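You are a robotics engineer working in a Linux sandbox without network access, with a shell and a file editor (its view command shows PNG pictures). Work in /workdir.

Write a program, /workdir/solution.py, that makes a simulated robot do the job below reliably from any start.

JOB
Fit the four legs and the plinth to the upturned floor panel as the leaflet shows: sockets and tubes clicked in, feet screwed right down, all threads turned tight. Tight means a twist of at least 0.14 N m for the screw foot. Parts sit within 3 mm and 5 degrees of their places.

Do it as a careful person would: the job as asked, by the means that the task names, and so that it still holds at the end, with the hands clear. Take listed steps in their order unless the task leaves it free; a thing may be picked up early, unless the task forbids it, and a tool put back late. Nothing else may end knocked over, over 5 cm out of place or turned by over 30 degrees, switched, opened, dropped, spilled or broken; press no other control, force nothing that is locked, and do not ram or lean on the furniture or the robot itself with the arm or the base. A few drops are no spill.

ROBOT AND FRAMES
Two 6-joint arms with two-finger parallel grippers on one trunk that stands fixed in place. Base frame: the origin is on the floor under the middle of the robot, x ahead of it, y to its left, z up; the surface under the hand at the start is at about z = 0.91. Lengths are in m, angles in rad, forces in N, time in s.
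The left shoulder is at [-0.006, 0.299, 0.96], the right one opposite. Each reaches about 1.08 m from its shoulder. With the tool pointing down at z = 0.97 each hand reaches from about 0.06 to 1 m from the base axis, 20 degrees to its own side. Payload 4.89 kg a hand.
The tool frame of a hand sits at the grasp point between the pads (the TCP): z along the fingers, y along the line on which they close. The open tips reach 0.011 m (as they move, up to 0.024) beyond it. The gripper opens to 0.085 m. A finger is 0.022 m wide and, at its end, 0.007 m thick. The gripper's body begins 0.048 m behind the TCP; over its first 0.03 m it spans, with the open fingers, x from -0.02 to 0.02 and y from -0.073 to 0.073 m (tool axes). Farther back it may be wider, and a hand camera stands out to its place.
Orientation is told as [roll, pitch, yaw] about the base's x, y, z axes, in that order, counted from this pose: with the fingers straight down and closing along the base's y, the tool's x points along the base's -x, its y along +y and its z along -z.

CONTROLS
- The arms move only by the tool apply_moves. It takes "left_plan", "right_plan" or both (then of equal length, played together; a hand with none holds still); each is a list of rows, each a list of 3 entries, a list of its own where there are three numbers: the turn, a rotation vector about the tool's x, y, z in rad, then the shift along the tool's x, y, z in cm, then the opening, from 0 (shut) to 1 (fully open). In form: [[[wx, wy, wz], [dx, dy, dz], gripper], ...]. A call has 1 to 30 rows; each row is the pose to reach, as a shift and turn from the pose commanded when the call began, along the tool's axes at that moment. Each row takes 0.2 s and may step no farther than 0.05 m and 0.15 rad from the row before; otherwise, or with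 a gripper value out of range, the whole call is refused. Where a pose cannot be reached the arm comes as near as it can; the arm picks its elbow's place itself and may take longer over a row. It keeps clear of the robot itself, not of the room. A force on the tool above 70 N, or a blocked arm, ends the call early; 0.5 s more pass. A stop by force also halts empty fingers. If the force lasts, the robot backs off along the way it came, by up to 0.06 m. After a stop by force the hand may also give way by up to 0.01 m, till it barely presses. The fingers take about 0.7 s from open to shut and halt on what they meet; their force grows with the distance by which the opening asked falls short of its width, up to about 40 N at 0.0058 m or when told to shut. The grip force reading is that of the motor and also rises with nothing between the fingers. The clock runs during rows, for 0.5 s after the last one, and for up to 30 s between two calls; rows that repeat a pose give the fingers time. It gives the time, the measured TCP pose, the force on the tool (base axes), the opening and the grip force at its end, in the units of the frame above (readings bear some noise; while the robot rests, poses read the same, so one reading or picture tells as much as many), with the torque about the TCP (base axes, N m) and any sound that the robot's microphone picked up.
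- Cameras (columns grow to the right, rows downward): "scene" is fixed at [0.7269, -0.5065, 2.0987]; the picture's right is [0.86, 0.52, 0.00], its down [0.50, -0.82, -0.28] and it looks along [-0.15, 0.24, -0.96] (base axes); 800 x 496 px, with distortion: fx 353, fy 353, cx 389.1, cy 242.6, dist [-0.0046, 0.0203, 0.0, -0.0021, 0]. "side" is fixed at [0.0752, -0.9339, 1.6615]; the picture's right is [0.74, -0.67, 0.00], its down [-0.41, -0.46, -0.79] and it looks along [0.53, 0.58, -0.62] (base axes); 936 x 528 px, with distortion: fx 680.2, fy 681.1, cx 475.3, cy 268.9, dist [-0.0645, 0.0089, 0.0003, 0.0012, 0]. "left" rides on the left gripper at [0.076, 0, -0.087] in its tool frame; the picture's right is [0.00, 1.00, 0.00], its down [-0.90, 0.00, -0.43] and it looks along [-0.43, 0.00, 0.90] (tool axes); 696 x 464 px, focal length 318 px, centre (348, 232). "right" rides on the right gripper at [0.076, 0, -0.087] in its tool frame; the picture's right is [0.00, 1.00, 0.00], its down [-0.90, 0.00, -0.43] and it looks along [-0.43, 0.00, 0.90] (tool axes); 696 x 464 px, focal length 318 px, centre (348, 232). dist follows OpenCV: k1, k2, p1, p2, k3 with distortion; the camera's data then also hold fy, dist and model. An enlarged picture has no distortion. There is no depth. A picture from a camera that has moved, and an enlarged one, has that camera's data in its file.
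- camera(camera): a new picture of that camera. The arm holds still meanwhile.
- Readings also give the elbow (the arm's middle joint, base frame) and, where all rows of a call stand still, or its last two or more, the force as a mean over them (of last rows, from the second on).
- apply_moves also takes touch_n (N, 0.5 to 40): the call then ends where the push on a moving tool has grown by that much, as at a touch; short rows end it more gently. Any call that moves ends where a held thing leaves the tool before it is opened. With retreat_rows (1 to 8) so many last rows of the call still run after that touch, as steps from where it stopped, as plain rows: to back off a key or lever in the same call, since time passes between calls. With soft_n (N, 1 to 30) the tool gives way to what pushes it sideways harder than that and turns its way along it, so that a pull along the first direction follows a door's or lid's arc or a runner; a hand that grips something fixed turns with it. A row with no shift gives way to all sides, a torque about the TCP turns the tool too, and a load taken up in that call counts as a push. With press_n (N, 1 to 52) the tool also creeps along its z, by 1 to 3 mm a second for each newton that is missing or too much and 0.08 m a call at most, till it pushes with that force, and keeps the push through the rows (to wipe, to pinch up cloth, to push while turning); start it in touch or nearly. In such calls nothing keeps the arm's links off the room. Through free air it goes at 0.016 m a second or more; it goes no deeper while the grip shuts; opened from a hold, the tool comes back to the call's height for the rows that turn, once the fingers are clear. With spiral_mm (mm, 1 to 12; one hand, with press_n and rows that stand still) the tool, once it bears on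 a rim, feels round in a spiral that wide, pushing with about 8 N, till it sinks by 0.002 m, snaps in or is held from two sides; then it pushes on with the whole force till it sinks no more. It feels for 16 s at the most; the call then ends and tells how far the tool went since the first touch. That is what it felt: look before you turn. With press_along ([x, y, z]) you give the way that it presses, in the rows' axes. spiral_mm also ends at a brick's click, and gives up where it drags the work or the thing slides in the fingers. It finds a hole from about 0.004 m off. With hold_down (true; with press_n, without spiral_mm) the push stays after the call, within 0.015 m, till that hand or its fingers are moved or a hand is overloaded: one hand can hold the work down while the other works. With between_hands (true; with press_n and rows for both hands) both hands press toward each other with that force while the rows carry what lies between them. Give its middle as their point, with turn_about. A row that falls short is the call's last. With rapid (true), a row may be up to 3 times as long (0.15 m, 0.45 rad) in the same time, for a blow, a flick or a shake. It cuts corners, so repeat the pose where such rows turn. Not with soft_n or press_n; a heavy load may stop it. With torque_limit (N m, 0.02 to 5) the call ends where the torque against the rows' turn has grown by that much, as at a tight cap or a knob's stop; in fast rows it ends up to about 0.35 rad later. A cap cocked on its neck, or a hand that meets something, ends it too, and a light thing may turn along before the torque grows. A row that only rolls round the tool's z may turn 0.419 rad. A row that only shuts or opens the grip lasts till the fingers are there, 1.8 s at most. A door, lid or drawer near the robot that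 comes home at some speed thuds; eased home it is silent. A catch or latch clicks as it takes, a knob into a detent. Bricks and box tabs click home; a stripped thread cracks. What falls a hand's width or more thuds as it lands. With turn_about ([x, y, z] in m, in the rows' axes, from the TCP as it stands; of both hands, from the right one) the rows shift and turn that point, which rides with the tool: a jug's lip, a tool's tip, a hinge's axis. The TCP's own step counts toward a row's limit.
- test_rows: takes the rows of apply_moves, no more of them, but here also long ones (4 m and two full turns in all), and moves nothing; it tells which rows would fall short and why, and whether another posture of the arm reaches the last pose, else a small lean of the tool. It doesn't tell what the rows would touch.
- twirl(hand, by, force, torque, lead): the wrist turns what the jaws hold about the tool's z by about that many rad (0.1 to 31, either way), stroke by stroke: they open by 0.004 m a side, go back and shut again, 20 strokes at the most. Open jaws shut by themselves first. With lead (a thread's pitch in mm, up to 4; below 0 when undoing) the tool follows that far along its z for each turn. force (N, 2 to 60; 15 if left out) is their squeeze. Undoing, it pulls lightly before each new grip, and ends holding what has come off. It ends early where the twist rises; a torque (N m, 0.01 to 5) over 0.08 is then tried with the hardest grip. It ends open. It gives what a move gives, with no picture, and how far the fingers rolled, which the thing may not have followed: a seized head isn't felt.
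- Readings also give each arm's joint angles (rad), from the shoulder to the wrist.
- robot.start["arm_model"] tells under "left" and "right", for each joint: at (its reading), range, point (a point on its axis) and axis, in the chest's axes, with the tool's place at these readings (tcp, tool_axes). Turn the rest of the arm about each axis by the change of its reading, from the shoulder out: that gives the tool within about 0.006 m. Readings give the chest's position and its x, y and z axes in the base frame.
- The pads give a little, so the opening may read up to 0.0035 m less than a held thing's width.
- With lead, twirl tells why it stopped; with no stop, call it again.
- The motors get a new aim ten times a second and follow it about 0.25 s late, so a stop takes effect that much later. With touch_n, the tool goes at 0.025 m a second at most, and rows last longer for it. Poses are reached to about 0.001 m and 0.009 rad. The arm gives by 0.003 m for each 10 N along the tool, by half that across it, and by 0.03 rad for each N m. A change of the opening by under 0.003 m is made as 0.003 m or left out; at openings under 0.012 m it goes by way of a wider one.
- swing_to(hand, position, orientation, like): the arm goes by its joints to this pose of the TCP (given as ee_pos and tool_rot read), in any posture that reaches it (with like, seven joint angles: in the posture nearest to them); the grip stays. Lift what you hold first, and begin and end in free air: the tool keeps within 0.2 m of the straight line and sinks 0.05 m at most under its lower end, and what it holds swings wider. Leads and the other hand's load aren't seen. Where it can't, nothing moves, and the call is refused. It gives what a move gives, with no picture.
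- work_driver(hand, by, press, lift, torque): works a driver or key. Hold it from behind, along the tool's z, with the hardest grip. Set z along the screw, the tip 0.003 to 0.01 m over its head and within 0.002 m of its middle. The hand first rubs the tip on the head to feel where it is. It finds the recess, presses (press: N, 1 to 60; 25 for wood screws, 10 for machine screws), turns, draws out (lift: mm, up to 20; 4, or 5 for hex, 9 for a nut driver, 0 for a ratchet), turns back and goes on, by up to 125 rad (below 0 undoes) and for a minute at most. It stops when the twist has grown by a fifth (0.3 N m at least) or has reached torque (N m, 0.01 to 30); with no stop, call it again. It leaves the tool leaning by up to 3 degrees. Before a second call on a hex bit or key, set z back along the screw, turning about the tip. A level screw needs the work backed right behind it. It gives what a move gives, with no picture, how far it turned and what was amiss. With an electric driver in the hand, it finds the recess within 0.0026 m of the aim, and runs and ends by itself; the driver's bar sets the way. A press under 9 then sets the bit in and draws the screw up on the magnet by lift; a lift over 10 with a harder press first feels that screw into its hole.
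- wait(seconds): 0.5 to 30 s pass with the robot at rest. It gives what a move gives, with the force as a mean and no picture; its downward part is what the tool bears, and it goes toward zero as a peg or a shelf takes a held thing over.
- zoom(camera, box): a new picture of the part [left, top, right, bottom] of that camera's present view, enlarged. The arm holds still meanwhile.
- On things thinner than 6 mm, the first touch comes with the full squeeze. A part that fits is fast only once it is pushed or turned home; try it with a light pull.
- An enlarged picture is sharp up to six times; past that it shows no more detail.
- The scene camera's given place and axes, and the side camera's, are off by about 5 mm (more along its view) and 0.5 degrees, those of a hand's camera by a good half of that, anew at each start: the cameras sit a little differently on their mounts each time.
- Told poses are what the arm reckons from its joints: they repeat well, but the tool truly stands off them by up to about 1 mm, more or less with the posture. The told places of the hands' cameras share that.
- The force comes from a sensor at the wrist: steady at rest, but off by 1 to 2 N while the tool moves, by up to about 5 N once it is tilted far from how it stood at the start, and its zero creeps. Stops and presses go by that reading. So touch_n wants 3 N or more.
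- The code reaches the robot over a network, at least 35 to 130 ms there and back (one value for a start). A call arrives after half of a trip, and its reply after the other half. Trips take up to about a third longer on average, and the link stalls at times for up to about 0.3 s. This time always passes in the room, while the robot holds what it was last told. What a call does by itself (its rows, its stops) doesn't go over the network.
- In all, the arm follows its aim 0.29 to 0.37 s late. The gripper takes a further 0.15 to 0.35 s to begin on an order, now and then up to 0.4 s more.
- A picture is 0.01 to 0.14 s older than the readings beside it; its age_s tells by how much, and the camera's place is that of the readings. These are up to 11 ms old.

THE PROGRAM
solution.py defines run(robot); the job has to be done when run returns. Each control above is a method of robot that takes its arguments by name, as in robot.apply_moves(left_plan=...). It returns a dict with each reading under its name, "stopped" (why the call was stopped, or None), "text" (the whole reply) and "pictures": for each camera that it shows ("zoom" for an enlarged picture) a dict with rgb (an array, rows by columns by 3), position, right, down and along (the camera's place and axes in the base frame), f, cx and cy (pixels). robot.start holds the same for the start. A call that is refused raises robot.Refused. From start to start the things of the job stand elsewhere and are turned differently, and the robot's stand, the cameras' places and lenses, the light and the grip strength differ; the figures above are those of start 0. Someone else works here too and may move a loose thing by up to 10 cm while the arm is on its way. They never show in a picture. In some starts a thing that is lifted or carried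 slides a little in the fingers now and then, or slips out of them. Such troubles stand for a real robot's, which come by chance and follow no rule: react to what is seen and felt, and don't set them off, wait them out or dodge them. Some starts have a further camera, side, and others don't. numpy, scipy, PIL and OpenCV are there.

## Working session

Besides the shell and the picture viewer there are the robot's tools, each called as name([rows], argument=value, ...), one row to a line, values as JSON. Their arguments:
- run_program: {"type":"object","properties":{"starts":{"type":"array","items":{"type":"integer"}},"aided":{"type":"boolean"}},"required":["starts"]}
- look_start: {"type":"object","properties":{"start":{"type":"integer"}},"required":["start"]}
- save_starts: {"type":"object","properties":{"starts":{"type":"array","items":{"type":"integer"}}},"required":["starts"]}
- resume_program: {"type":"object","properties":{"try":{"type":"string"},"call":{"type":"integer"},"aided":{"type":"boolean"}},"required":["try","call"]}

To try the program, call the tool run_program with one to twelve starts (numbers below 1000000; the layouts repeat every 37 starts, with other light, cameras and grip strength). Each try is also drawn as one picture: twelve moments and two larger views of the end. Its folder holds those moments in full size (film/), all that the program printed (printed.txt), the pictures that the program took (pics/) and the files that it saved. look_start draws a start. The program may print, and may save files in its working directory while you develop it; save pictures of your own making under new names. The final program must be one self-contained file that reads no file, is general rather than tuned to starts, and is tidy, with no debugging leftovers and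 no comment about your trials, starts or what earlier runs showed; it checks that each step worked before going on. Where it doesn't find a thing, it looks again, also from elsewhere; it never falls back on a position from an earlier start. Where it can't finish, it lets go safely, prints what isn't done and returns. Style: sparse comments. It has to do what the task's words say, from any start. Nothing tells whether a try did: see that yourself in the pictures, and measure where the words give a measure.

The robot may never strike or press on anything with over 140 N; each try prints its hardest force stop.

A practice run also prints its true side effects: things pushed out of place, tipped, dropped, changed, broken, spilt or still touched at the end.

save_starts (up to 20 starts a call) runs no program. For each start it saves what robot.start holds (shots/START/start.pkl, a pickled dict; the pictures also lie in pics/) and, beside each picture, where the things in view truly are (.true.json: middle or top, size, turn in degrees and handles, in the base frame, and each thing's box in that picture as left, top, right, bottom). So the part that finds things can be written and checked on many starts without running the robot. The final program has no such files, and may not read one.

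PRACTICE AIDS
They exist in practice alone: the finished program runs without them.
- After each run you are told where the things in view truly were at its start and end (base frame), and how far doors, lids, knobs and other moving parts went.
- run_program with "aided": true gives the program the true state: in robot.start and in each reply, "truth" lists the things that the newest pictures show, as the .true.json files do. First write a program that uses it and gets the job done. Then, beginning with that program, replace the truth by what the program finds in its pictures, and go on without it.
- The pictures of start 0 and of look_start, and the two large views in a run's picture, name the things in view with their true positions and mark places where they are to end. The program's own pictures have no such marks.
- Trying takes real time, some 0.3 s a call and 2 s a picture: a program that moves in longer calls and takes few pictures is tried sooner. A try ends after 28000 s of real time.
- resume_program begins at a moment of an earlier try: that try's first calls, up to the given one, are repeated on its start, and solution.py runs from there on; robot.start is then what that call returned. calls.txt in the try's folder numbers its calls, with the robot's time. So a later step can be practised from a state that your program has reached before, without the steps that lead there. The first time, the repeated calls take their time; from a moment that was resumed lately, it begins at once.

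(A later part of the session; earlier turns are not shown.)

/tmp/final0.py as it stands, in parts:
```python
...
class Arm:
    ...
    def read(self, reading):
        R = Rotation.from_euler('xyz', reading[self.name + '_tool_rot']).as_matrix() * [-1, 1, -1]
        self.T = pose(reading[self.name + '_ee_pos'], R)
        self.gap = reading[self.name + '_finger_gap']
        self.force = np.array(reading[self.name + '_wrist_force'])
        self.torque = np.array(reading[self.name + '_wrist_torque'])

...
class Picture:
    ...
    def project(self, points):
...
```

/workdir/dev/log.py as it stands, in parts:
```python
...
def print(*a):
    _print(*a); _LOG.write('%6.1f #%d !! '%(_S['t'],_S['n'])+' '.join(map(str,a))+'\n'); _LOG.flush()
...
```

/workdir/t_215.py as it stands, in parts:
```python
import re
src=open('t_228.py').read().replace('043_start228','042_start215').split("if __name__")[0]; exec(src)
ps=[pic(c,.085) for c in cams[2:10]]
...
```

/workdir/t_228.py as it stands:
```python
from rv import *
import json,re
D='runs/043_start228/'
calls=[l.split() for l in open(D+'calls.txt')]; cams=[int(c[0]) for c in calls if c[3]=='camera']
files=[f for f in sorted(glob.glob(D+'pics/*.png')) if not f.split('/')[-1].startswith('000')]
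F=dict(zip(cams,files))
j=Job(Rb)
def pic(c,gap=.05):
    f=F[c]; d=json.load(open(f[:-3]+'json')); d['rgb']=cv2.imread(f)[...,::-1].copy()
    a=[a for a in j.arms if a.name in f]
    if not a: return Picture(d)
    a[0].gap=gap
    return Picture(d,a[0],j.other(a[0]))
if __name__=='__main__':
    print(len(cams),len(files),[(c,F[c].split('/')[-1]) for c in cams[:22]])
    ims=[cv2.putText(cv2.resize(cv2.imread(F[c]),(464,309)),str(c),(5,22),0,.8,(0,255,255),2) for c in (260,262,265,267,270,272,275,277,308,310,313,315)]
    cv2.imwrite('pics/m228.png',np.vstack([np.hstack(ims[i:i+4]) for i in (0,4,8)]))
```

run_program(starts=[228,252,235,236])

```text
start 228: the program ran to its end; ended at 1388 s after 672 calls; force stops 0; side effects: none; picture: runs/044_start228/film.png
truly, at the start (base frame, m): unit floor panel middle [0.639, 0.0, 0.928], turned -90.0 degrees; plinth board middle [0.933, 0.015, 0.991], turned 86.0 degrees; leg socket middle [0.542, 0.26, 0.947], turned -90.0 degrees; leg socket middle [0.519, 0.418, 0.932], turned 24.0 degrees; leg socket middle [0.582, -0.246, 0.941], turned -60.0 degrees; leg socket middle [0.512, -0.413, 0.932], turned -39.0 degrees; leg tube middle [0.62, 0.26, 0.976], turned -120.0 degrees; leg tube middle [0.615, 0.337, 0.935], turned 21.0 degrees; leg tube middle [0.685, -0.346, 0.935], turned 63.0 degrees; leg tube middle [0.648, -0.408, 0.934], turned -90.0 degrees; screw foot middle [0.83, 0.289, 0.929], turned -94.0 degrees; screw foot middle [0.724, 0.361, 0.945], turned 127.0 degrees; screw foot middle [0.804, -0.315, 0.944], turned -5.0 degrees; screw foot middle [0.73, -0.414, 0.935], turned 28.0 degrees; leg parts board middle [0.639, 0.0, 0.925], turned -90.0 degrees
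truly, at the end (base frame, m): unit floor panel middle [0.639, 0.001, 0.928], turned -90.0 degrees; plinth board middle [0.711, 0.001, 1.009], turned -90.0 degrees; leg socket middle [0.684, 0.131, 0.948], turned -113.0 degrees; leg socket middle [0.534, 0.132, 0.948], turned 108.0 degrees; leg socket middle [0.533, -0.128, 0.948], turned -47.0 degrees; leg socket middle [0.683, -0.129, 0.948], turned 45.0 degrees; leg tube middle [0.534, 0.132, 1.0], turned 9.0 degrees; leg tube middle [0.684, 0.131, 1.0], turned 52.0 degrees; leg tube middle [0.683, -0.129, 1.0], turned -169.0 degrees; leg tube middle [0.533, -0.128, 1.0], turned -48.0 degrees; screw foot middle [0.534, 0.132, 1.062], turned -107.0 degrees; screw foot middle [0.684, 0.131, 1.062], turned 102.0 degrees; screw foot middle [0.533, -0.128, 1.062], turned -26.0 degrees; screw foot middle [0.683, -0.129, 1.062], turned 138.0 degrees
All parts are fitted.

start 252: the program ran to its end; ended at 1580 s after 764 calls; force stops 0; side effects: none; picture: runs/044_start252/film.png
truly, at the start (base frame, m): unit floor panel middle [0.683, -0.11, 0.928], turned -91.0 degrees; plinth board middle [1.088, -0.121, 0.947], turned 84.0 degrees; leg socket middle [0.589, 0.152, 0.947], turned -91.0 degrees; leg socket middle [0.549, 0.26, 0.941], turned 112.0 degrees; leg socket middle [0.534, -0.376, 0.941], turned 52.0 degrees; leg socket middle [0.592, -0.513, 0.938], turned -135.0 degrees; leg tube middle [0.666, 0.149, 0.935], turned -82.0 degrees; leg tube middle [0.737, 0.283, 0.935], turned 97.0 degrees; leg tube middle [0.673, -0.34, 0.935], turned 176.0 degrees; leg tube middle [0.697, -0.419, 0.935], turned -12.0 degrees; screw foot middle [0.809, 0.148, 0.945], turned -91.0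 degrees; screw foot middle [0.892, 0.295, 0.929], turned 146.0 degrees; screw foot middle [0.801, -0.372, 0.945], turned -91.0 degrees; screw foot middle [0.884, -0.469, 0.929], turned 86.0 degrees; leg parts board middle [0.683, -0.11, 0.925], turned -91.0 degrees
truly, at the end (base frame, m): unit floor panel middle [0.683, -0.109, 0.928], turned -91.0 degrees; plinth board middle [0.754, -0.112, 1.009], turned -92.0 degrees; leg socket middle [0.731, 0.02, 0.948], turned -141.0 degrees; leg socket middle [0.581, 0.023, 0.948], turned 75.0 degrees; leg socket middle [0.575, -0.237, 0.948], turned 149.0 degrees; leg socket middle [0.725, -0.24, 0.948], turned 137.0 degrees; leg tube middle [0.581, 0.023, 1.0], turned 37.0 degrees; leg tube middle [0.731, 0.02, 1.0], turned 143.0 degrees; leg tube middle [0.575, -0.237, 1.0], turned 148.0 degrees; leg tube middle [0.725, -0.24, 1.0], turned -157.0 degrees; screw foot middle [0.731, 0.02, 1.062], turned -130.0 degrees; screw foot middle [0.581, 0.023, 1.062], turned -21.0 degrees; screw foot middle [0.725, -0.24, 1.062], turned -70.0 degrees; screw foot middle [0.575, -0.237, 1.062], turned 42.0 degrees
Trying again: the right hand was stopped on its way: stopped in row 4 (right hand): the held thing left the tool; the commanded pose is now the measured one.
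All parts are fitted.

start 235: the program ran to its end; ended at 1277 s after 635 calls; force stops 0; side effects: none; picture: runs/044_start235/film.png
truly, at the start (base frame, m): unit floor panel middle [0.691, -0.039, 0.928], turned -90.0 degrees; plinth board middle [0.945, -0.008, 0.991], turned -93.0 degrees; leg socket middle [0.525, 0.2, 0.938], turned 158.0 degrees; leg socket middle [0.539, 0.326, 0.941], turned -136.0 degrees; leg socket middle [0.638, -0.294, 0.941], turned 12.0 degrees; leg socket middle [0.55, -0.45, 0.931], turned -57.0 degrees; leg tube middle [0.745, 0.257, 0.935], turned -24.0 degrees; leg tube middle [0.684, 0.357, 0.935], turned 83.0 degrees; leg tube middle [0.73, -0.284, 0.935], turned -17.0 degrees; leg tube middle [0.67, -0.417, 0.935], turned -72.0 degrees; screw foot middle [0.853, 0.274, 0.944], turned 31.0 degrees; screw foot middle [0.843, 0.387, 0.929], turned 154.0 degrees; screw foot middle [0.815, -0.298, 0.945], turned -90.0 degrees; screw foot middle [0.757, -0.414, 0.938], turned -68.0 degrees; leg parts board middle [0.691, -0.039, 0.925], turned -90.0 degrees
truly, at the end (base frame, m): unit floor panel middle [0.691, -0.04, 0.928], turned -90.0 degrees; plinth board middle [0.763, -0.039, 1.009], turned -90.0 degrees; leg socket middle [0.585, 0.09, 0.948], turned 145.0 degrees; leg socket middle [0.735, 0.09, 0.948], turned -164.0 degrees; leg socket middle [0.586, -0.17, 0.948], turned 14.0 degrees; leg socket middle [0.736, -0.17, 0.948], turned 43.0 degrees; leg tube middle [0.585, 0.09, 1.0], turned 39.0 degrees; leg tube middle [0.735, 0.09, 1.0], turned 145.0 degrees; leg tube middle [0.586, -0.17, 1.0], turned -52.0 degrees; leg tube middle [0.736, -0.17, 1.0], turned -156.0 degrees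; screw foot middle [0.735, 0.09, 1.062], turned -130.0 degrees; screw foot middle [0.585, 0.09, 1.062], turned 36.0 degrees; screw foot middle [0.736, -0.17, 1.062], turned 141.0 degrees; screw foot middle [0.586, -0.17, 1.062], turned -93.0 degrees
All parts are fitted.

start 236: the program ran to its end; ended at 1270 s after 626 calls; force stops 0; side effects: none; picture: runs/044_start236/film.png
truly, at the start (base frame, m): unit floor panel middle [0.639, -0.05, 0.928], turned -90.0 degrees; plinth board middle [0.892, 0.061, 0.991], turned -84.0 degrees; leg socket middle [0.584, 0.21, 0.941], turned -59.0 degrees; leg socket middle [0.522, 0.371, 0.932], turned -28.0 degrees; leg socket middle [0.582, -0.303, 0.941], turned 81.0 degrees; leg socket middle [0.488, -0.46, 0.932], turned 49.0 degrees; leg tube middle [0.651, 0.21, 0.976], turned -90.0 degrees; leg tube middle [0.618, 0.32, 0.935], turned -104.0 degrees; leg tube middle [0.68, -0.361, 0.935], turned 60.0 degrees; leg tube middle [0.685, -0.466, 0.926], turned -92.0 degrees; screw foot middle [0.487, 0.201, 0.944], turned -1.0 degrees; screw foot middle [0.714, 0.298, 0.944], turned 154.0 degrees; screw foot middle [0.723, -0.337, 0.945], turned -179.0 degrees; screw foot middle [0.613, -0.391, 0.944], turned -83.0 degrees; leg parts board middle [0.639, -0.05, 0.925], turned -90.0 degrees
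truly, at the end (base frame, m): unit floor panel middle [0.64, -0.048, 0.928], turned -91.0 degrees; plinth board middle [0.712, -0.049, 1.009], turned -91.0 degrees; leg socket middle [0.537, 0.084, 0.948], turned -77.0 degrees; leg socket middle [0.687, 0.081, 0.948], turned 72.0 degrees; leg socket middle [0.532, -0.176, 0.948], turned 92.0 degrees; leg socket middle [0.682, -0.179, 0.948], turned 146.0 degrees; leg tube middle [0.537, 0.084, 1.0], turned -127.0 degrees; leg tube middle [0.687, 0.081, 1.0], turned 145.0 degrees; leg tube middle [0.682, -0.179, 1.0], turned -3.0 degrees; leg tube middle [0.532, -0.176, 1.0], turned -75.0 degrees; screw foot middle [0.537, 0.084, 1.062], turned 93.0 degrees; screw foot middle [0.687, 0.081, 1.062], turned 129.0 degrees; screw foot middle [0.532, -0.176, 1.062], turned -160.0 degrees; screw foot middle [0.682, -0.179, 1.062], turned -3.0 degrees
All parts are fitted.
```

```bash
cd /workdir; cmp solution.py bak/final_044.py && echo same
```

```text
same
```

run_program(starts=[237,238,239,240,241,242,243,244,245,246,247])

```text
start 237: the program ran to its end; ended at 1440 s after 661 calls; force stops 0; side effects: none; picture: runs/045_start237/film.png
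truly, at the start (base frame, m): unit floor panel middle [0.733, -0.063, 0.928], turned -89.0 degrees; plinth board middle [0.985, 0.0, 0.991], turned -88.0 degrees; leg socket middle [0.633, 0.196, 0.947], turned -89.0 degrees; leg socket middle [0.68, 0.349, 0.931], turned -110.0 degrees; leg socket middle [0.597, -0.311, 0.941], turned 103.0 degrees; leg socket middle [0.588, -0.433, 0.941], turned 140.0 degrees; leg tube middle [0.698, 0.218, 0.935], turned -54.0 degrees; leg tube middle [0.803, 0.33, 0.935], turned 78.0 degrees; leg tube middle [0.716, -0.364, 0.935], turned -51.0 degrees; leg tube middle [0.77, -0.435, 0.935], turned -64.0 degrees; screw foot middle [0.79, 0.182, 0.944], turned 167.0 degrees; screw foot middle [0.909, 0.282, 0.935], turned 101.0 degrees; screw foot middle [0.808, -0.294, 0.944], turned -112.0 degrees; screw foot middle [0.902, -0.435, 0.944], turned -41.0 degrees; leg parts board middle [0.733, -0.063, 0.925], turned -89.0 degrees
truly, at the end (base frame, m): unit floor panel middle [0.732, -0.064, 0.928], turned -90.0 degrees; plinth board middle [0.805, -0.064, 1.009], turned -90.0 degrees; leg socket middle [0.776, 0.066, 0.948], turned -111.0 degrees; leg socket middle [0.626, 0.065, 0.948], turned -128.0 degrees; leg socket middle [0.628, -0.195, 0.948], turned 119.0 degrees; leg socket middle [0.778, -0.194, 0.948], turned 143.0 degrees; leg tube middle [0.626, 0.065, 1.0], turned 160.0 degrees; leg tube middle [0.776, 0.066, 1.0], turned 159.0 degrees; leg tube middle [0.628, -0.195, 1.0], turned -47.0 degrees; leg tube middle [0.778, -0.194, 1.0], turned -155.0 degrees; screw foot middle [0.776, 0.066, 1.062], turned -112.0 degrees; screw foot middle [0.626, 0.065, 1.062], turned 90.0 degrees; screw foot middle [0.628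, -0.195, 1.062], turned -108.0 degrees; screw foot middle [0.778, -0.194, 1.062], turned 56.0 degrees
All parts are fitted.

start 238: the program ran to its end; ended at 1306 s after 639 calls; force stops 0; side effects: none; picture: runs/045_start238/film.png
truly, at the start (base frame, m): unit floor panel middle [0.639, -0.1, 0.928], turned -90.0 degrees; plinth board middle [0.92, -0.096, 0.992], turned -93.0 degrees; leg socket middle [0.482, 0.145, 0.94], turned 41.0 degrees; leg socket middle [0.482, 0.314, 0.931], turned 119.0 degrees; leg socket middle [0.5, -0.377, 0.941], turned -128.0 degrees; leg socket middle [0.474, -0.479, 0.938], turned -83.0 degrees; leg tube middle [0.6, 0.145, 0.935], turned -116.0 degrees; leg tube middle [0.678, 0.259, 0.935], turned -123.0 degrees; leg tube middle [0.654, -0.396, 0.935], turned -13.0 degrees; leg tube middle [0.668, -0.517, 0.932], turned -90.0 degrees; screw foot middle [0.687, 0.186, 0.944], turned 153.0 degrees; screw foot middle [0.584, 0.242, 0.944], turned -168.0 degrees; screw foot middle [0.762, -0.36, 0.945], turned -90.0 degrees; screw foot middle [0.687, -0.447, 0.944], turned 177.0 degrees; leg parts board middle [0.639, -0.1, 0.925], turned -90.0 degrees
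truly, at the end (base frame, m): unit floor panel middle [0.638, -0.101, 0.928], turned -90.0 degrees; plinth board middle [0.71, -0.101, 1.009], turned -90.0 degrees; leg socket middle [0.532, 0.029, 0.948], turned -5.0 degrees; leg socket middle [0.682, 0.029, 0.948], turned 24.0 degrees; leg socket middle [0.683, -0.231, 0.948], turned -123.0 degrees; leg socket middle [0.533, -0.231, 0.948], turned -79.0 degrees; leg tube middle [0.532, 0.029, 1.0], turned 143.0 degrees; leg tube middle [0.682, 0.029, 1.0], turned 141.0 degrees; leg tube middle [0.533, -0.231, 1.0], turned -49.0 degrees; leg tube middle [0.683, -0.231, 1.0], turned -50.0 degrees; screw foot middle [0.682, 0.029, 1.062], turned -114.0 degrees; screw foot middle [0.532, 0.029, 1.062], turned 75.0 degrees; screw foot middle [0.533, -0.231, 1.062], turned -66.0 degrees; screw foot middle [0.683, -0.231, 1.062], turned 153.0 degrees
All parts are fitted.

start 239: the program ran to its end; ended at 1542 s after 713 calls; force stops 0; side effects: none; picture: runs/045_start239/film.png
truly, at the start (base frame, m): unit floor panel middle [0.734, -0.066, 0.928], turned -90.0 degrees; plinth board middle [1.002, 0.044, 0.991], turned -99.0 degrees; leg socket middle [0.571, 0.195, 0.938], turned 51.0 degrees; leg socket middle [0.603, 0.336, 0.938], turned -156.0 degrees; leg socket middle [0.57, -0.337, 0.94], turned -117.0 degrees; leg socket middle [0.691, -0.438, 0.94], turned -2.0 degrees; leg tube middle [0.749, 0.194, 0.976], turned -90.0 degrees; leg tube middle [0.712, 0.272, 0.935], turned 7.0 degrees; leg tube middle [0.784, -0.299, 0.976], turned 57.0 degrees; leg tube middle [0.796, -0.38, 0.935], turned -28.0 degrees; screw foot middle [0.82, 0.312, 0.945], turned 44.0 degrees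; screw foot middle [0.929, 0.332, 0.932], turned 96.0 degrees; screw foot middle [0.893, -0.375, 0.945], turned -77.0 degrees; screw foot middle [0.895, -0.464, 0.944], turned 123.0 degrees; leg parts board middle [0.734, -0.066, 0.925], turned -90.0 degrees
truly, at the end (base frame, m): unit floor panel middle [0.737, -0.054, 0.928], turned -90.0 degrees; plinth board middle [0.809, -0.054, 1.009], turned -90.0 degrees; leg socket middle [0.632, 0.076, 0.948], turned 16.0 degrees; leg socket middle [0.782, 0.075, 0.948], turned -1.0 degrees; leg socket middle [0.631, -0.184, 0.948], turned 130.0 degrees; leg socket middle [0.781, -0.185, 0.948], turned 28.0 degrees; leg tube middle [0.782, 0.075, 1.0], turned 11.0 degrees; leg tube middle [0.632, 0.076, 1.0], turned 39.0 degrees; leg tube middle [0.781, -0.185, 1.0], turned 54.0 degrees; leg tube middle [0.631, -0.184, 1.0], turned -45.0 degrees; screw foot middle [0.782, 0.075, 1.062], turned 20.0 degrees; screw foot middle [0.632, 0.076, 1.062], turned 38.0 degrees; screw foot middle [0.631, -0.184, 1.062], turned -55.0 degrees; screw foot middle [0.781, -0.185, 1.062], turned -99.0 degrees
Trying again: a socket slipped from the fingers.
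All parts are fitted.

start 240: the program ran to its end; ended at 1346 s after 636 calls; force stops 0; side effects: none; picture: runs/045_start240/film.png
truly, at the start (base frame, m): unit floor panel middle [0.58, -0.037, 0.928], turned -90.0 degrees; plinth board middle [0.859, 0.014, 0.991], turned -80.0 degrees; leg socket middle [0.436, 0.202, 0.941], turned -128.0 degrees; leg socket middle [0.478, 0.377, 0.932], turned -10.0 degrees; leg socket middle [0.433, -0.327, 0.941], turned 62.0 degrees; leg socket middle [0.454, -0.454, 0.931], turned -172.0 degrees; leg tube middle [0.623, 0.208, 0.935], turned -36.0 degrees; leg tube middle [0.638, 0.331, 0.935], turned -51.0 degrees; leg tube middle [0.658, -0.361, 0.935], turned 28.0 degrees; leg tube middle [0.575, -0.431, 0.935], turned -83.0 degrees; screw foot middle [0.769, 0.245, 0.929], turned 151.0 degrees; screw foot middle [0.56, 0.307, 0.944], turned -8.0 degrees; screw foot middle [0.704, -0.296, 0.945], turned -90.0 degrees; screw foot middle [0.774, -0.376, 0.929], turned 116.0 degrees; leg parts board middle [0.58, -0.037, 0.925], turned -90.0 degrees
truly, at the end (base frame, m): unit floor panel middle [0.579, -0.038, 0.928], turned -90.0 degrees; plinth board middle [0.65, -0.039, 1.009], turned -91.0 degrees; leg socket middle [0.474, 0.092, 0.948], turned 1.0 degrees; leg socket middle [0.624, 0.092, 0.948], turned -109.0 degrees; leg socket middle [0.472, -0.168, 0.948], turned 81.0 degrees; leg socket middle [0.622, -0.168, 0.948], turned -86.0 degrees; leg tube middle [0.474, 0.092, 1.0], turned 37.0 degrees; leg tube middle [0.624, 0.092, 1.0], turned 44.0 degrees; leg tube middle [0.472, -0.168, 1.0], turned -77.0 degrees; leg tube middle [0.622, -0.168, 1.0], turned -174.0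 degrees; screw foot middle [0.474, 0.092, 1.062], turned 146.0 degrees; screw foot middle [0.624, 0.092, 1.062], turned 83.0 degrees; screw foot middle [0.622, -0.168, 1.062], turned -51.0 degrees; screw foot middle [0.472, -0.168, 1.062], turned 126.0 degrees
All parts are fitted.

start 241: the program ran to its end; ended at 1281 s after 619 calls; force stops 0; side effects: none; picture: runs/045_start241/film.png
truly, at the start (base frame, m): unit floor panel middle [0.639, -0.1, 0.928], turned -90.0 degrees; plinth board middle [0.896, -0.073, 0.991], turned -88.0 degrees; leg socket middle [0.541, 0.16, 0.947], turned -90.0 degrees; leg socket middle [0.481, 0.282, 0.94], turned -153.0 degrees; leg socket middle [0.582, -0.337, 0.941], turned -135.0 degrees; leg socket middle [0.541, -0.515, 0.932], turned 33.0 degrees; leg tube middle [0.688, 0.164, 0.935], turned -18.0 degrees; leg tube middle [0.594, 0.252, 0.935], turned -71.0 degrees; leg tube middle [0.681, -0.35, 0.935], turned -15.0 degrees; leg tube middle [0.628, -0.519, 0.931], turned -90.0 degrees; screw foot middle [0.83, 0.258, 0.929], turned -84.0 degrees; screw foot middle [0.713, 0.28, 0.944], turned -153.0 degrees; screw foot middle [0.832, -0.375, 0.929], turned -85.0 degrees; screw foot middle [0.724, -0.451, 0.945], turned 81.0 degrees; leg parts board middle [0.639, -0.1, 0.925], turned -90.0 degrees
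truly, at the end (base frame, m): unit floor panel middle [0.639, -0.101, 0.928], turned -90.0 degrees; plinth board middle [0.71, -0.102, 1.009], turned -90.0 degrees; leg socket middle [0.684, 0.029, 0.948], turned -155.0 degrees; leg socket middle [0.534, 0.029, 0.948], turned -42.0 degrees; leg socket middle [0.683, -0.231, 0.948], turned -143.0 degrees; leg socket middle [0.533, -0.231, 0.948], turned 118.0 degrees; leg tube middle [0.684, 0.029, 1.0], turned 147.0 degrees; leg tube middle [0.534, 0.029, 1.0], turned 139.0 degrees; leg tube middle [0.533, -0.231, 1.0], turned 178.0 degrees; leg tube middle [0.683, -0.231, 1.0], turned 174.0 degrees; screw foot middle [0.534, 0.029, 1.062], turned -109.0 degrees; screw foot middle [0.684, 0.029, 1.062], turned -42.0 degrees; screw foot middle [0.533, -0.231, 1.062], turned -120.0 degrees; screw foot middle [0.683, -0.231, 1.062], turned 73.0 degrees
All parts are fitted.

start 242: the program ran to its end; ended at 1648 s after 786 calls; force stops 0; side effects: none; picture: runs/045_start242/film.png
truly, at the start (base frame, m): unit floor panel middle [0.73, -0.148, 0.928], turned -90.0 degrees; plinth board middle [1.005, -0.099, 0.991], turned -101.0 degrees; leg socket middle [0.676, 0.084, 0.941], turned -50.0 degrees; leg socket middle [0.659, 0.269, 0.932], turned -172.0 degrees; leg socket middle [0.634, -0.409, 0.947], turned -90.0 degrees; leg socket middle [0.689, -0.532, 0.941], turned -93.0 degrees; leg tube middle [0.807, 0.122, 0.935], turned -20.0 degrees; leg tube middle [0.7, 0.175, 0.935], turned -19.0 degrees; leg tube middle [0.769, -0.385, 0.935], turned -7.0 degrees; leg tube middle [0.747, -0.663, 0.926], turned -128.0 degrees; screw foot middle [0.768, 0.231, 0.944], turned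 57.0 degrees; screw foot middle [0.92, 0.213, 0.929], turned -30.0 degrees; screw foot middle [0.854, -0.408, 0.945], turned -90.0 degrees; screw foot middle [0.897, -0.561, 0.935], turned -9.0 degrees; leg parts board middle [0.73, -0.148, 0.925], turned -90.0 degrees
truly, at the end (base frame, m): unit floor panel middle [0.731, -0.148, 0.928], turned -91.0 degrees; plinth board middle [0.803, -0.149, 1.009], turned -91.0 degrees; leg socket middle [0.627, -0.017, 0.948], turned 90.0 degrees; leg socket middle [0.777, -0.018, 0.948], turned 105.0 degrees; leg socket middle [0.774, -0.278, 0.948], turned 156.0 degrees; leg socket middle [0.624, -0.276, 0.948], turned -96.0 degrees; leg tube middle [0.627, -0.017, 1.0], turned 73.0 degrees; leg tube middle [0.777, -0.018, 1.0], turned 148.0 degrees; leg tube middle [0.624, -0.276, 1.0], turned 176.0 degrees; leg tube middle [0.774, -0.278, 1.0], turned -179.0 degrees; screw foot middle [0.777, -0.018, 1.062], turned 155.0 degrees; screw foot middle [0.92, 0.213, 0.929], turned -30.0 degrees; screw foot middle [0.624, -0.276, 1.062], turned 126.0 degrees; screw foot middle [0.774, -0.278, 1.062], turned -2.0 degrees
Giving up: no foot was found.
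Not done: foot 3.

start 243: the program ran to its end; ended at 1318 s after 631 calls; force stops 0; side effects: none; picture: runs/045_start243/film.png
truly, at the start (base frame, m): unit floor panel middle [0.686, -0.04, 0.928], turned -89.0 degrees; plinth board middle [0.92, -0.014, 0.991], turned -91.0 degrees; leg socket middle [0.544, 0.23, 0.941], turned -80.0 degrees; leg socket middle [0.527, 0.334, 0.94], turned 164.0 degrees; leg socket middle [0.526, -0.307, 0.94], turned 44.0 degrees; leg socket middle [0.592, -0.391, 0.947], turned -89.0 degrees; leg tube middle [0.689, 0.257, 0.935], turned 22.0 degrees; leg tube middle [0.713, 0.366, 0.934], turned 91.0 degrees; leg tube middle [0.723, -0.333, 0.935], turned -14.0 degrees; leg tube middle [0.757, -0.395, 0.976], turned 93.0 degrees; screw foot middle [0.764, 0.202, 0.944], turned 115.0 degrees; screw foot middle [0.848, 0.254, 0.944], turned 26.0 degrees; screw foot middle [0.663, -0.403, 0.944], turned 95.0 degrees; screw foot middle [0.812, -0.389, 0.945], turned -89.0 degrees; leg parts board middle [0.686, -0.04, 0.925], turned -89.0 degrees
truly, at the end (base frame, m): unit floor panel middle [0.687, -0.041, 0.928], turned -90.0 degrees; plinth board middle [0.758, -0.042, 1.009], turned -90.0 degrees; leg socket middle [0.733, 0.089, 0.948], turned -103.0 degrees; leg socket middle [0.583, 0.09, 0.948], turned -78.0 degrees; leg socket middle [0.581, -0.17, 0.948], turned -83.0 degrees; leg socket middle [0.731, -0.171, 0.948], turned -22.0 degrees; leg tube middle [0.583, 0.09, 1.0], turned 40.0 degrees; leg tube middle [0.733, 0.089, 1.0], turned 140.0 degrees; leg tube middle [0.581, -0.17, 1.0], turned 174.0 degrees; leg tube middle [0.731, -0.171, 1.0], turned -36.0 degrees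; screw foot middle [0.733, 0.089, 1.062], turned -165.0 degrees; screw foot middle [0.583, 0.09, 1.062], turned 31.0 degrees; screw foot middle [0.731, -0.171, 1.062], turned 153.0 degrees; screw foot middle [0.581, -0.17, 1.062], turned 140.0 degrees
All parts are fitted.

start 244: the program ran to its end; ended at 1334 s after 627 calls; force stops 0; side effects: none; picture: runs/045_start244/film.png
truly, at the start (base frame, m): unit floor panel middle [0.639, -0.05, 0.928], turned -90.0 degrees; plinth board middle [0.917, -0.007, 0.991], turned -99.0 degrees; leg socket middle [0.483, 0.204, 0.94], turned -123.0 degrees; leg socket middle [0.472, 0.364, 0.932], turned 104.0 degrees; leg socket middle [0.615, -0.289, 0.94], turned 18.0 degrees; leg socket middle [0.523, -0.458, 0.938], turned 151.0 degrees; leg tube middle [0.651, 0.21, 0.976], turned -90.0 degrees; leg tube middle [0.609, 0.331, 0.935], turned 83.0 degrees; leg tube middle [0.707, -0.412, 0.935], turned -71.0 degrees; leg tube middle [0.632, -0.461, 0.933], turned -90.0 degrees; screw foot middle [0.719, 0.271, 0.944], turned 92.0 degrees; screw foot middle [0.826, 0.344, 0.933], turned -96.0 degrees; screw foot middle [0.724, -0.295, 0.945], turned -22.0 degrees; screw foot middle [0.827, -0.321, 0.933], turned 113.0 degrees; leg parts board middle [0.639, -0.05, 0.925], turned -90.0 degrees
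truly, at the end (base frame, m): unit floor panel middle [0.639, -0.048, 0.928], turned -90.0 degrees; plinth board middle [0.712, -0.048, 1.009], turned -90.0 degrees; leg socket middle [0.534, 0.082, 0.948], turned -149.0 degrees; leg socket middle [0.684, 0.082, 0.948], turned -143.0 degrees; leg socket middle [0.683, -0.178, 0.948], turned -92.0 degrees; leg socket middle [0.533, -0.178, 0.948], turned -108.0 degrees; leg tube middle [0.534, 0.082, 1.0], turned 10.0 degrees; leg tube middle [0.684, 0.082, 1.0], turned 146.0 degrees; leg tube middle [0.533, -0.178, 1.0], turned -31.0 degrees; leg tube middle [0.683, -0.178, 1.0], turned -165.0 degrees; screw foot middle [0.684, 0.082, 1.062], turned 175.0 degrees; screw foot middle [0.534, 0.082, 1.062], turned -167.0 degrees; screw foot middle [0.683, -0.178, 1.062], turned -30.0 degrees; screw foot middle [0.533, -0.178, 1.062], turned 152.0 degrees
All parts are fitted.

start 245: the program ran to its end; ended at 1446 s after 650 calls; force stops 0; side effects: none; picture: runs/045_start245/film.png
truly, at the start (base frame, m): unit floor panel middle [0.739, -0.15, 0.928], turned -90.0 degrees; plinth board middle [1.003, -0.153, 0.991], turned -91.0 degrees; leg socket middle [0.596, 0.092, 0.941], turned -136.0 degrees; leg socket middle [0.64, 0.255, 0.938], turned -175.0 degrees; leg socket middle [0.583, -0.485, 0.94], turned -20.0 degrees; leg socket middle [0.67, -0.575, 0.932], turned -17.0 degrees; leg tube middle [0.708, 0.111, 0.935], turned -120.0 degrees; leg tube middle [0.779, 0.135, 0.935], turned 149.0 degrees; leg tube middle [0.713, -0.419, 0.935], turned -114.0 degrees; leg tube middle [0.765, -0.569, 0.932], turned -90.0 degrees; screw foot middle [0.931, 0.17, 0.929], turned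 70.0 degrees; screw foot middle [0.86, 0.327, 0.935], turned -153.0 degrees; screw foot middle [0.822, -0.496, 0.945], turned -140.0 degrees; screw foot middle [0.782, -0.406, 0.944], turned 16.0 degrees; leg parts board middle [0.739, -0.15, 0.925], turned -90.0 degrees
truly, at the end (base frame, m): unit floor panel middle [0.741, -0.15, 0.928], turned -90.0 degrees; plinth board middle [0.813, -0.15, 1.009], turned -90.0 degrees; leg socket middle [0.637, -0.019, 0.948], turned -5.0 degrees; leg socket middle [0.787, -0.02, 0.948], turned 81.0 degrees; leg socket middle [0.635, -0.279, 0.948], turned 22.0 degrees; leg socket middle [0.785, -0.28, 0.948], turned 67.0 degrees; leg tube middle [0.637, -0.019, 1.0], turned 147.0 degrees; leg tube middle [0.787, -0.02, 1.0], turned 131.0 degrees; leg tube middle [0.635, -0.279, 1.0], turned -179.0 degrees; leg tube middle [0.785, -0.28, 1.0], turned -79.0 degrees; screw foot middle [0.787, -0.02, 1.062], turned 24.0 degrees; screw foot middle [0.637, -0.019, 1.062], turned 143.0 degrees; screw foot middle [0.785, -0.28, 1.062], turned -150.0 degrees; screw foot middle [0.635, -0.279, 1.062], turned -21.0 degrees
All parts are fitted.

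start 246: the program ran to its end; ended at 1427 s after 687 calls; force stops 0; side effects: none; picture: runs/045_start246/film.png
truly, at the start (base frame, m): unit floor panel middle [0.639, 0.05, 0.928], turned -90.0 degrees; plinth board middle [0.92, 0.059, 0.991], turned -104.0 degrees; leg socket middle [0.586, 0.302, 0.941], turned -160.0 degrees; leg socket middle [0.472, 0.343, 0.94], turned 76.0 degrees; leg socket middle [0.541, -0.21, 0.947], turned -90.0 degrees; leg socket middle [0.526, -0.355, 0.938], turned -152.0 degrees; leg tube middle [0.704, 0.291, 0.935], turned -42.0 degrees; leg tube middle [0.66, 0.362, 0.935], turned -57.0 degrees; leg tube middle [0.622, -0.236, 0.935], turned 39.0 degrees; leg tube middle [0.559, -0.48, 0.926], turned -117.0 degrees; screw foot middle [0.762, 0.31, 0.945], turned -90.0 degrees; screw foot middle [0.679, 0.474, 0.929], turned -24.0 degrees; screw foot middle [0.707, -0.23, 0.944], turned 97.0 degrees; screw foot middle [0.696, -0.33, 0.944], turned 107.0 degrees; leg parts board middle [0.639, 0.05, 0.925], turned -90.0 degrees
truly, at the end (base frame, m): unit floor panel middle [0.637, 0.052, 0.928], turned -91.0 degrees; plinth board middle [0.71, 0.051, 1.009], turned -91.0 degrees; leg socket middle [0.683, 0.182, 0.948], turned 176.0 degrees; leg socket middle [0.533, 0.184, 0.948], turned -170.0 degrees; leg socket middle [0.68, -0.078, 0.948], turned -19.0 degrees; leg socket middle [0.53, -0.076, 0.948], turned -3.0 degrees; leg tube middle [0.533, 0.184, 1.0], turned 58.0 degrees; leg tube middle [0.683, 0.182, 1.0], turned 161.0 degrees; leg tube middle [0.68, -0.078, 1.0], turned 20.0 degrees; leg tube middle [0.53, -0.076, 1.0], turned -21.0 degrees; screw foot middle [0.533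, 0.184, 1.062], turned 22.0 degrees; screw foot middle [0.683, 0.182, 1.062], turned 179.0 degrees; screw foot middle [0.53, -0.076, 1.062], turned 30.0 degrees; screw foot middle [0.68, -0.078, 1.062], turned 63.0 degrees
Trying again: a tube slipped from the fingers.
Trying again: a tube slipped from the fingers.
All parts are fitted.

start 247: the program ran to its end; ended at 1471 s after 720 calls; force stops 0; side effects: none; picture: runs/045_start247/film.png
truly, at the start (base frame, m): unit floor panel middle [0.677, -0.008, 0.928], turned -90.0 degrees; plinth board middle [0.922, 0.157, 0.991], turned 85.0 degrees; leg socket middle [0.619, 0.291, 0.941], turned -29.0 degrees; leg socket middle [0.6, 0.434, 0.936], turned 125.0 degrees; leg socket middle [0.582, -0.268, 0.947], turned -90.0 degrees; leg socket middle [0.623, -0.367, 0.941], turned 139.0 degrees; leg tube middle [0.736, 0.238, 0.935], turned -12.0 degrees; leg tube middle [0.735, 0.4, 0.934], turned 90.0 degrees; leg tube middle [0.692, -0.267, 0.976], turned -90.0 degrees; leg tube middle [0.726, -0.355, 0.935], turned -32.0 degrees; screw foot middle [0.798, 0.253, 0.945], turned -90.0 degrees; screw foot middle [0.797, 0.343, 0.945], turned -90.0 degrees; screw foot middle [0.802, -0.267, 0.945], turned -90.0 degrees; screw foot middle [0.872, -0.365, 0.929], turned 61.0 degrees
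truly, at the end (base frame, m): unit floor panel middle [0.68, -0.008, 0.928], turned -89.0 degrees; plinth board middle [0.751, -0.007, 1.009], turned -89.0 degrees; leg socket middle [0.723, 0.122, 0.948], turned -45.0 degrees; leg socket middle [0.573, 0.12, 0.948], turned 155.0 degrees; leg socket middle [0.577, -0.14, 0.948], turned 14.0 degrees; leg socket middle [0.727, -0.138, 0.948], turned 152.0 degrees; leg tube middle [0.573, 0.12, 1.0], turned 67.0 degrees; leg tube middle [0.723, 0.122, 1.0], turned 161.0 degrees; leg tube middle [0.727, -0.138, 1.0], turned 41.0 degrees; leg tube middle [0.577, -0.14, 1.0], turned -48.0 degrees; screw foot middle [0.723, 0.122, 1.062], turned 12.0 degrees; screw foot middle [0.573, 0.12, 1.062], turned -163.0 degrees; screw foot middle [0.727, -0.138, 1.062], turned -55.0 degrees; screw foot middle [0.577, -0.14, 1.062], turned 46.0 degrees
Trying again: the left hand was stopped on its way: stopped in row 1 (left hand): the held thing left the tool; the commanded pose is now the measured one.
All parts are fitted.
```

```bash
cd /workdir
cat > t_242.py <<'E'
src=open('t_228.py').read().replace('043_start228','045_start242').split("if __name__")[0]; exec(src)
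C=np.array([.92,.213,.929])
if __name__=='__main__':
    ims=[]; cs=[]
    for c in cams[10:16]+[c for c in cams if c>640]:
        p=pic(c,.085 if c<50 else .064); uv=p.project(C)
        if (p.eye-C)@p.T[:3,2]<0 and (uv>0).all() and (uv<p.size).all() and 'left' in F[c]:
            im=cv2.getRectSubPix(cv2.imread(F[c]),(140,110),tuple(map(float,uv))); im=cv2.resize(im,(280,220),interpolation=cv2.INTER_CUBIC)
            ims.append(cv2.putText(im,str(c),(5,22),0,.7,(0,255,255),2)); cs.append(c)
    print(cs); ims=ims[:20]; ims+=[0*ims[0]]*(-len(ims)%5)
    cv2.imwrite('pics/m242.png',np.vstack([np.hstack(ims[i:i+5]) for i in range(0,len(ims),5)]))
    print([(c,F[c][-9:-4]) for c in cams if c>640])
E
python3 t_242.py
```

```text
[24, 26, 28, 31, 33, 651, 653, 672, 678, 680, 685, 705, 707, 709, 712, 742, 744, 748, 760, 762, 764, 766, 781]
[(642, 'right'), (644, 'right'), (646, 'right'), (648, 'right'), (651, '_left'), (653, '_left'), (655, '_left'), (657, '_left'), (660, 'right'), (662, 'right'), (664, 'right'), (666, 'right'), (669, '_left'), (672, '_left'), (674, '_left'), (676, '_left'), (678, '_left'), (680, '_left'), (682, '_left'), (685, '_left'), (688, 'right'), (690, 'right'), (692, 'right'), (694, 'right'), (696, 'right'), (698, 'right'), (700, 'right'), (702, 'right'), (705, '_left'), (707, '_left'), (709, '_left'), (712, '_left'), (715, 'right'), (717, 'right'), (719, 'right'), (721, 'right'), (723, 'right'), (725, 'right'), (727, 'right'), (730, 'right'), (732, 'right'), (735, 'right'), (737, 'right'), (739, 'right'), (742, '_left'), (744, '_left'), (746, '_left'), (748, '_left'), (751, 'right'), (753, 'right'), (755, 'right'), (757, 'right'), (760, '_left'), (762, '_left'), (764, '_left'), (766, '_left'), (769, 'right'), (771, 'right'), (773, 'right'), (775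, 'right'), (778, '_left'), (781, '_left'), (783, '_left'), (785, '_left')]
```

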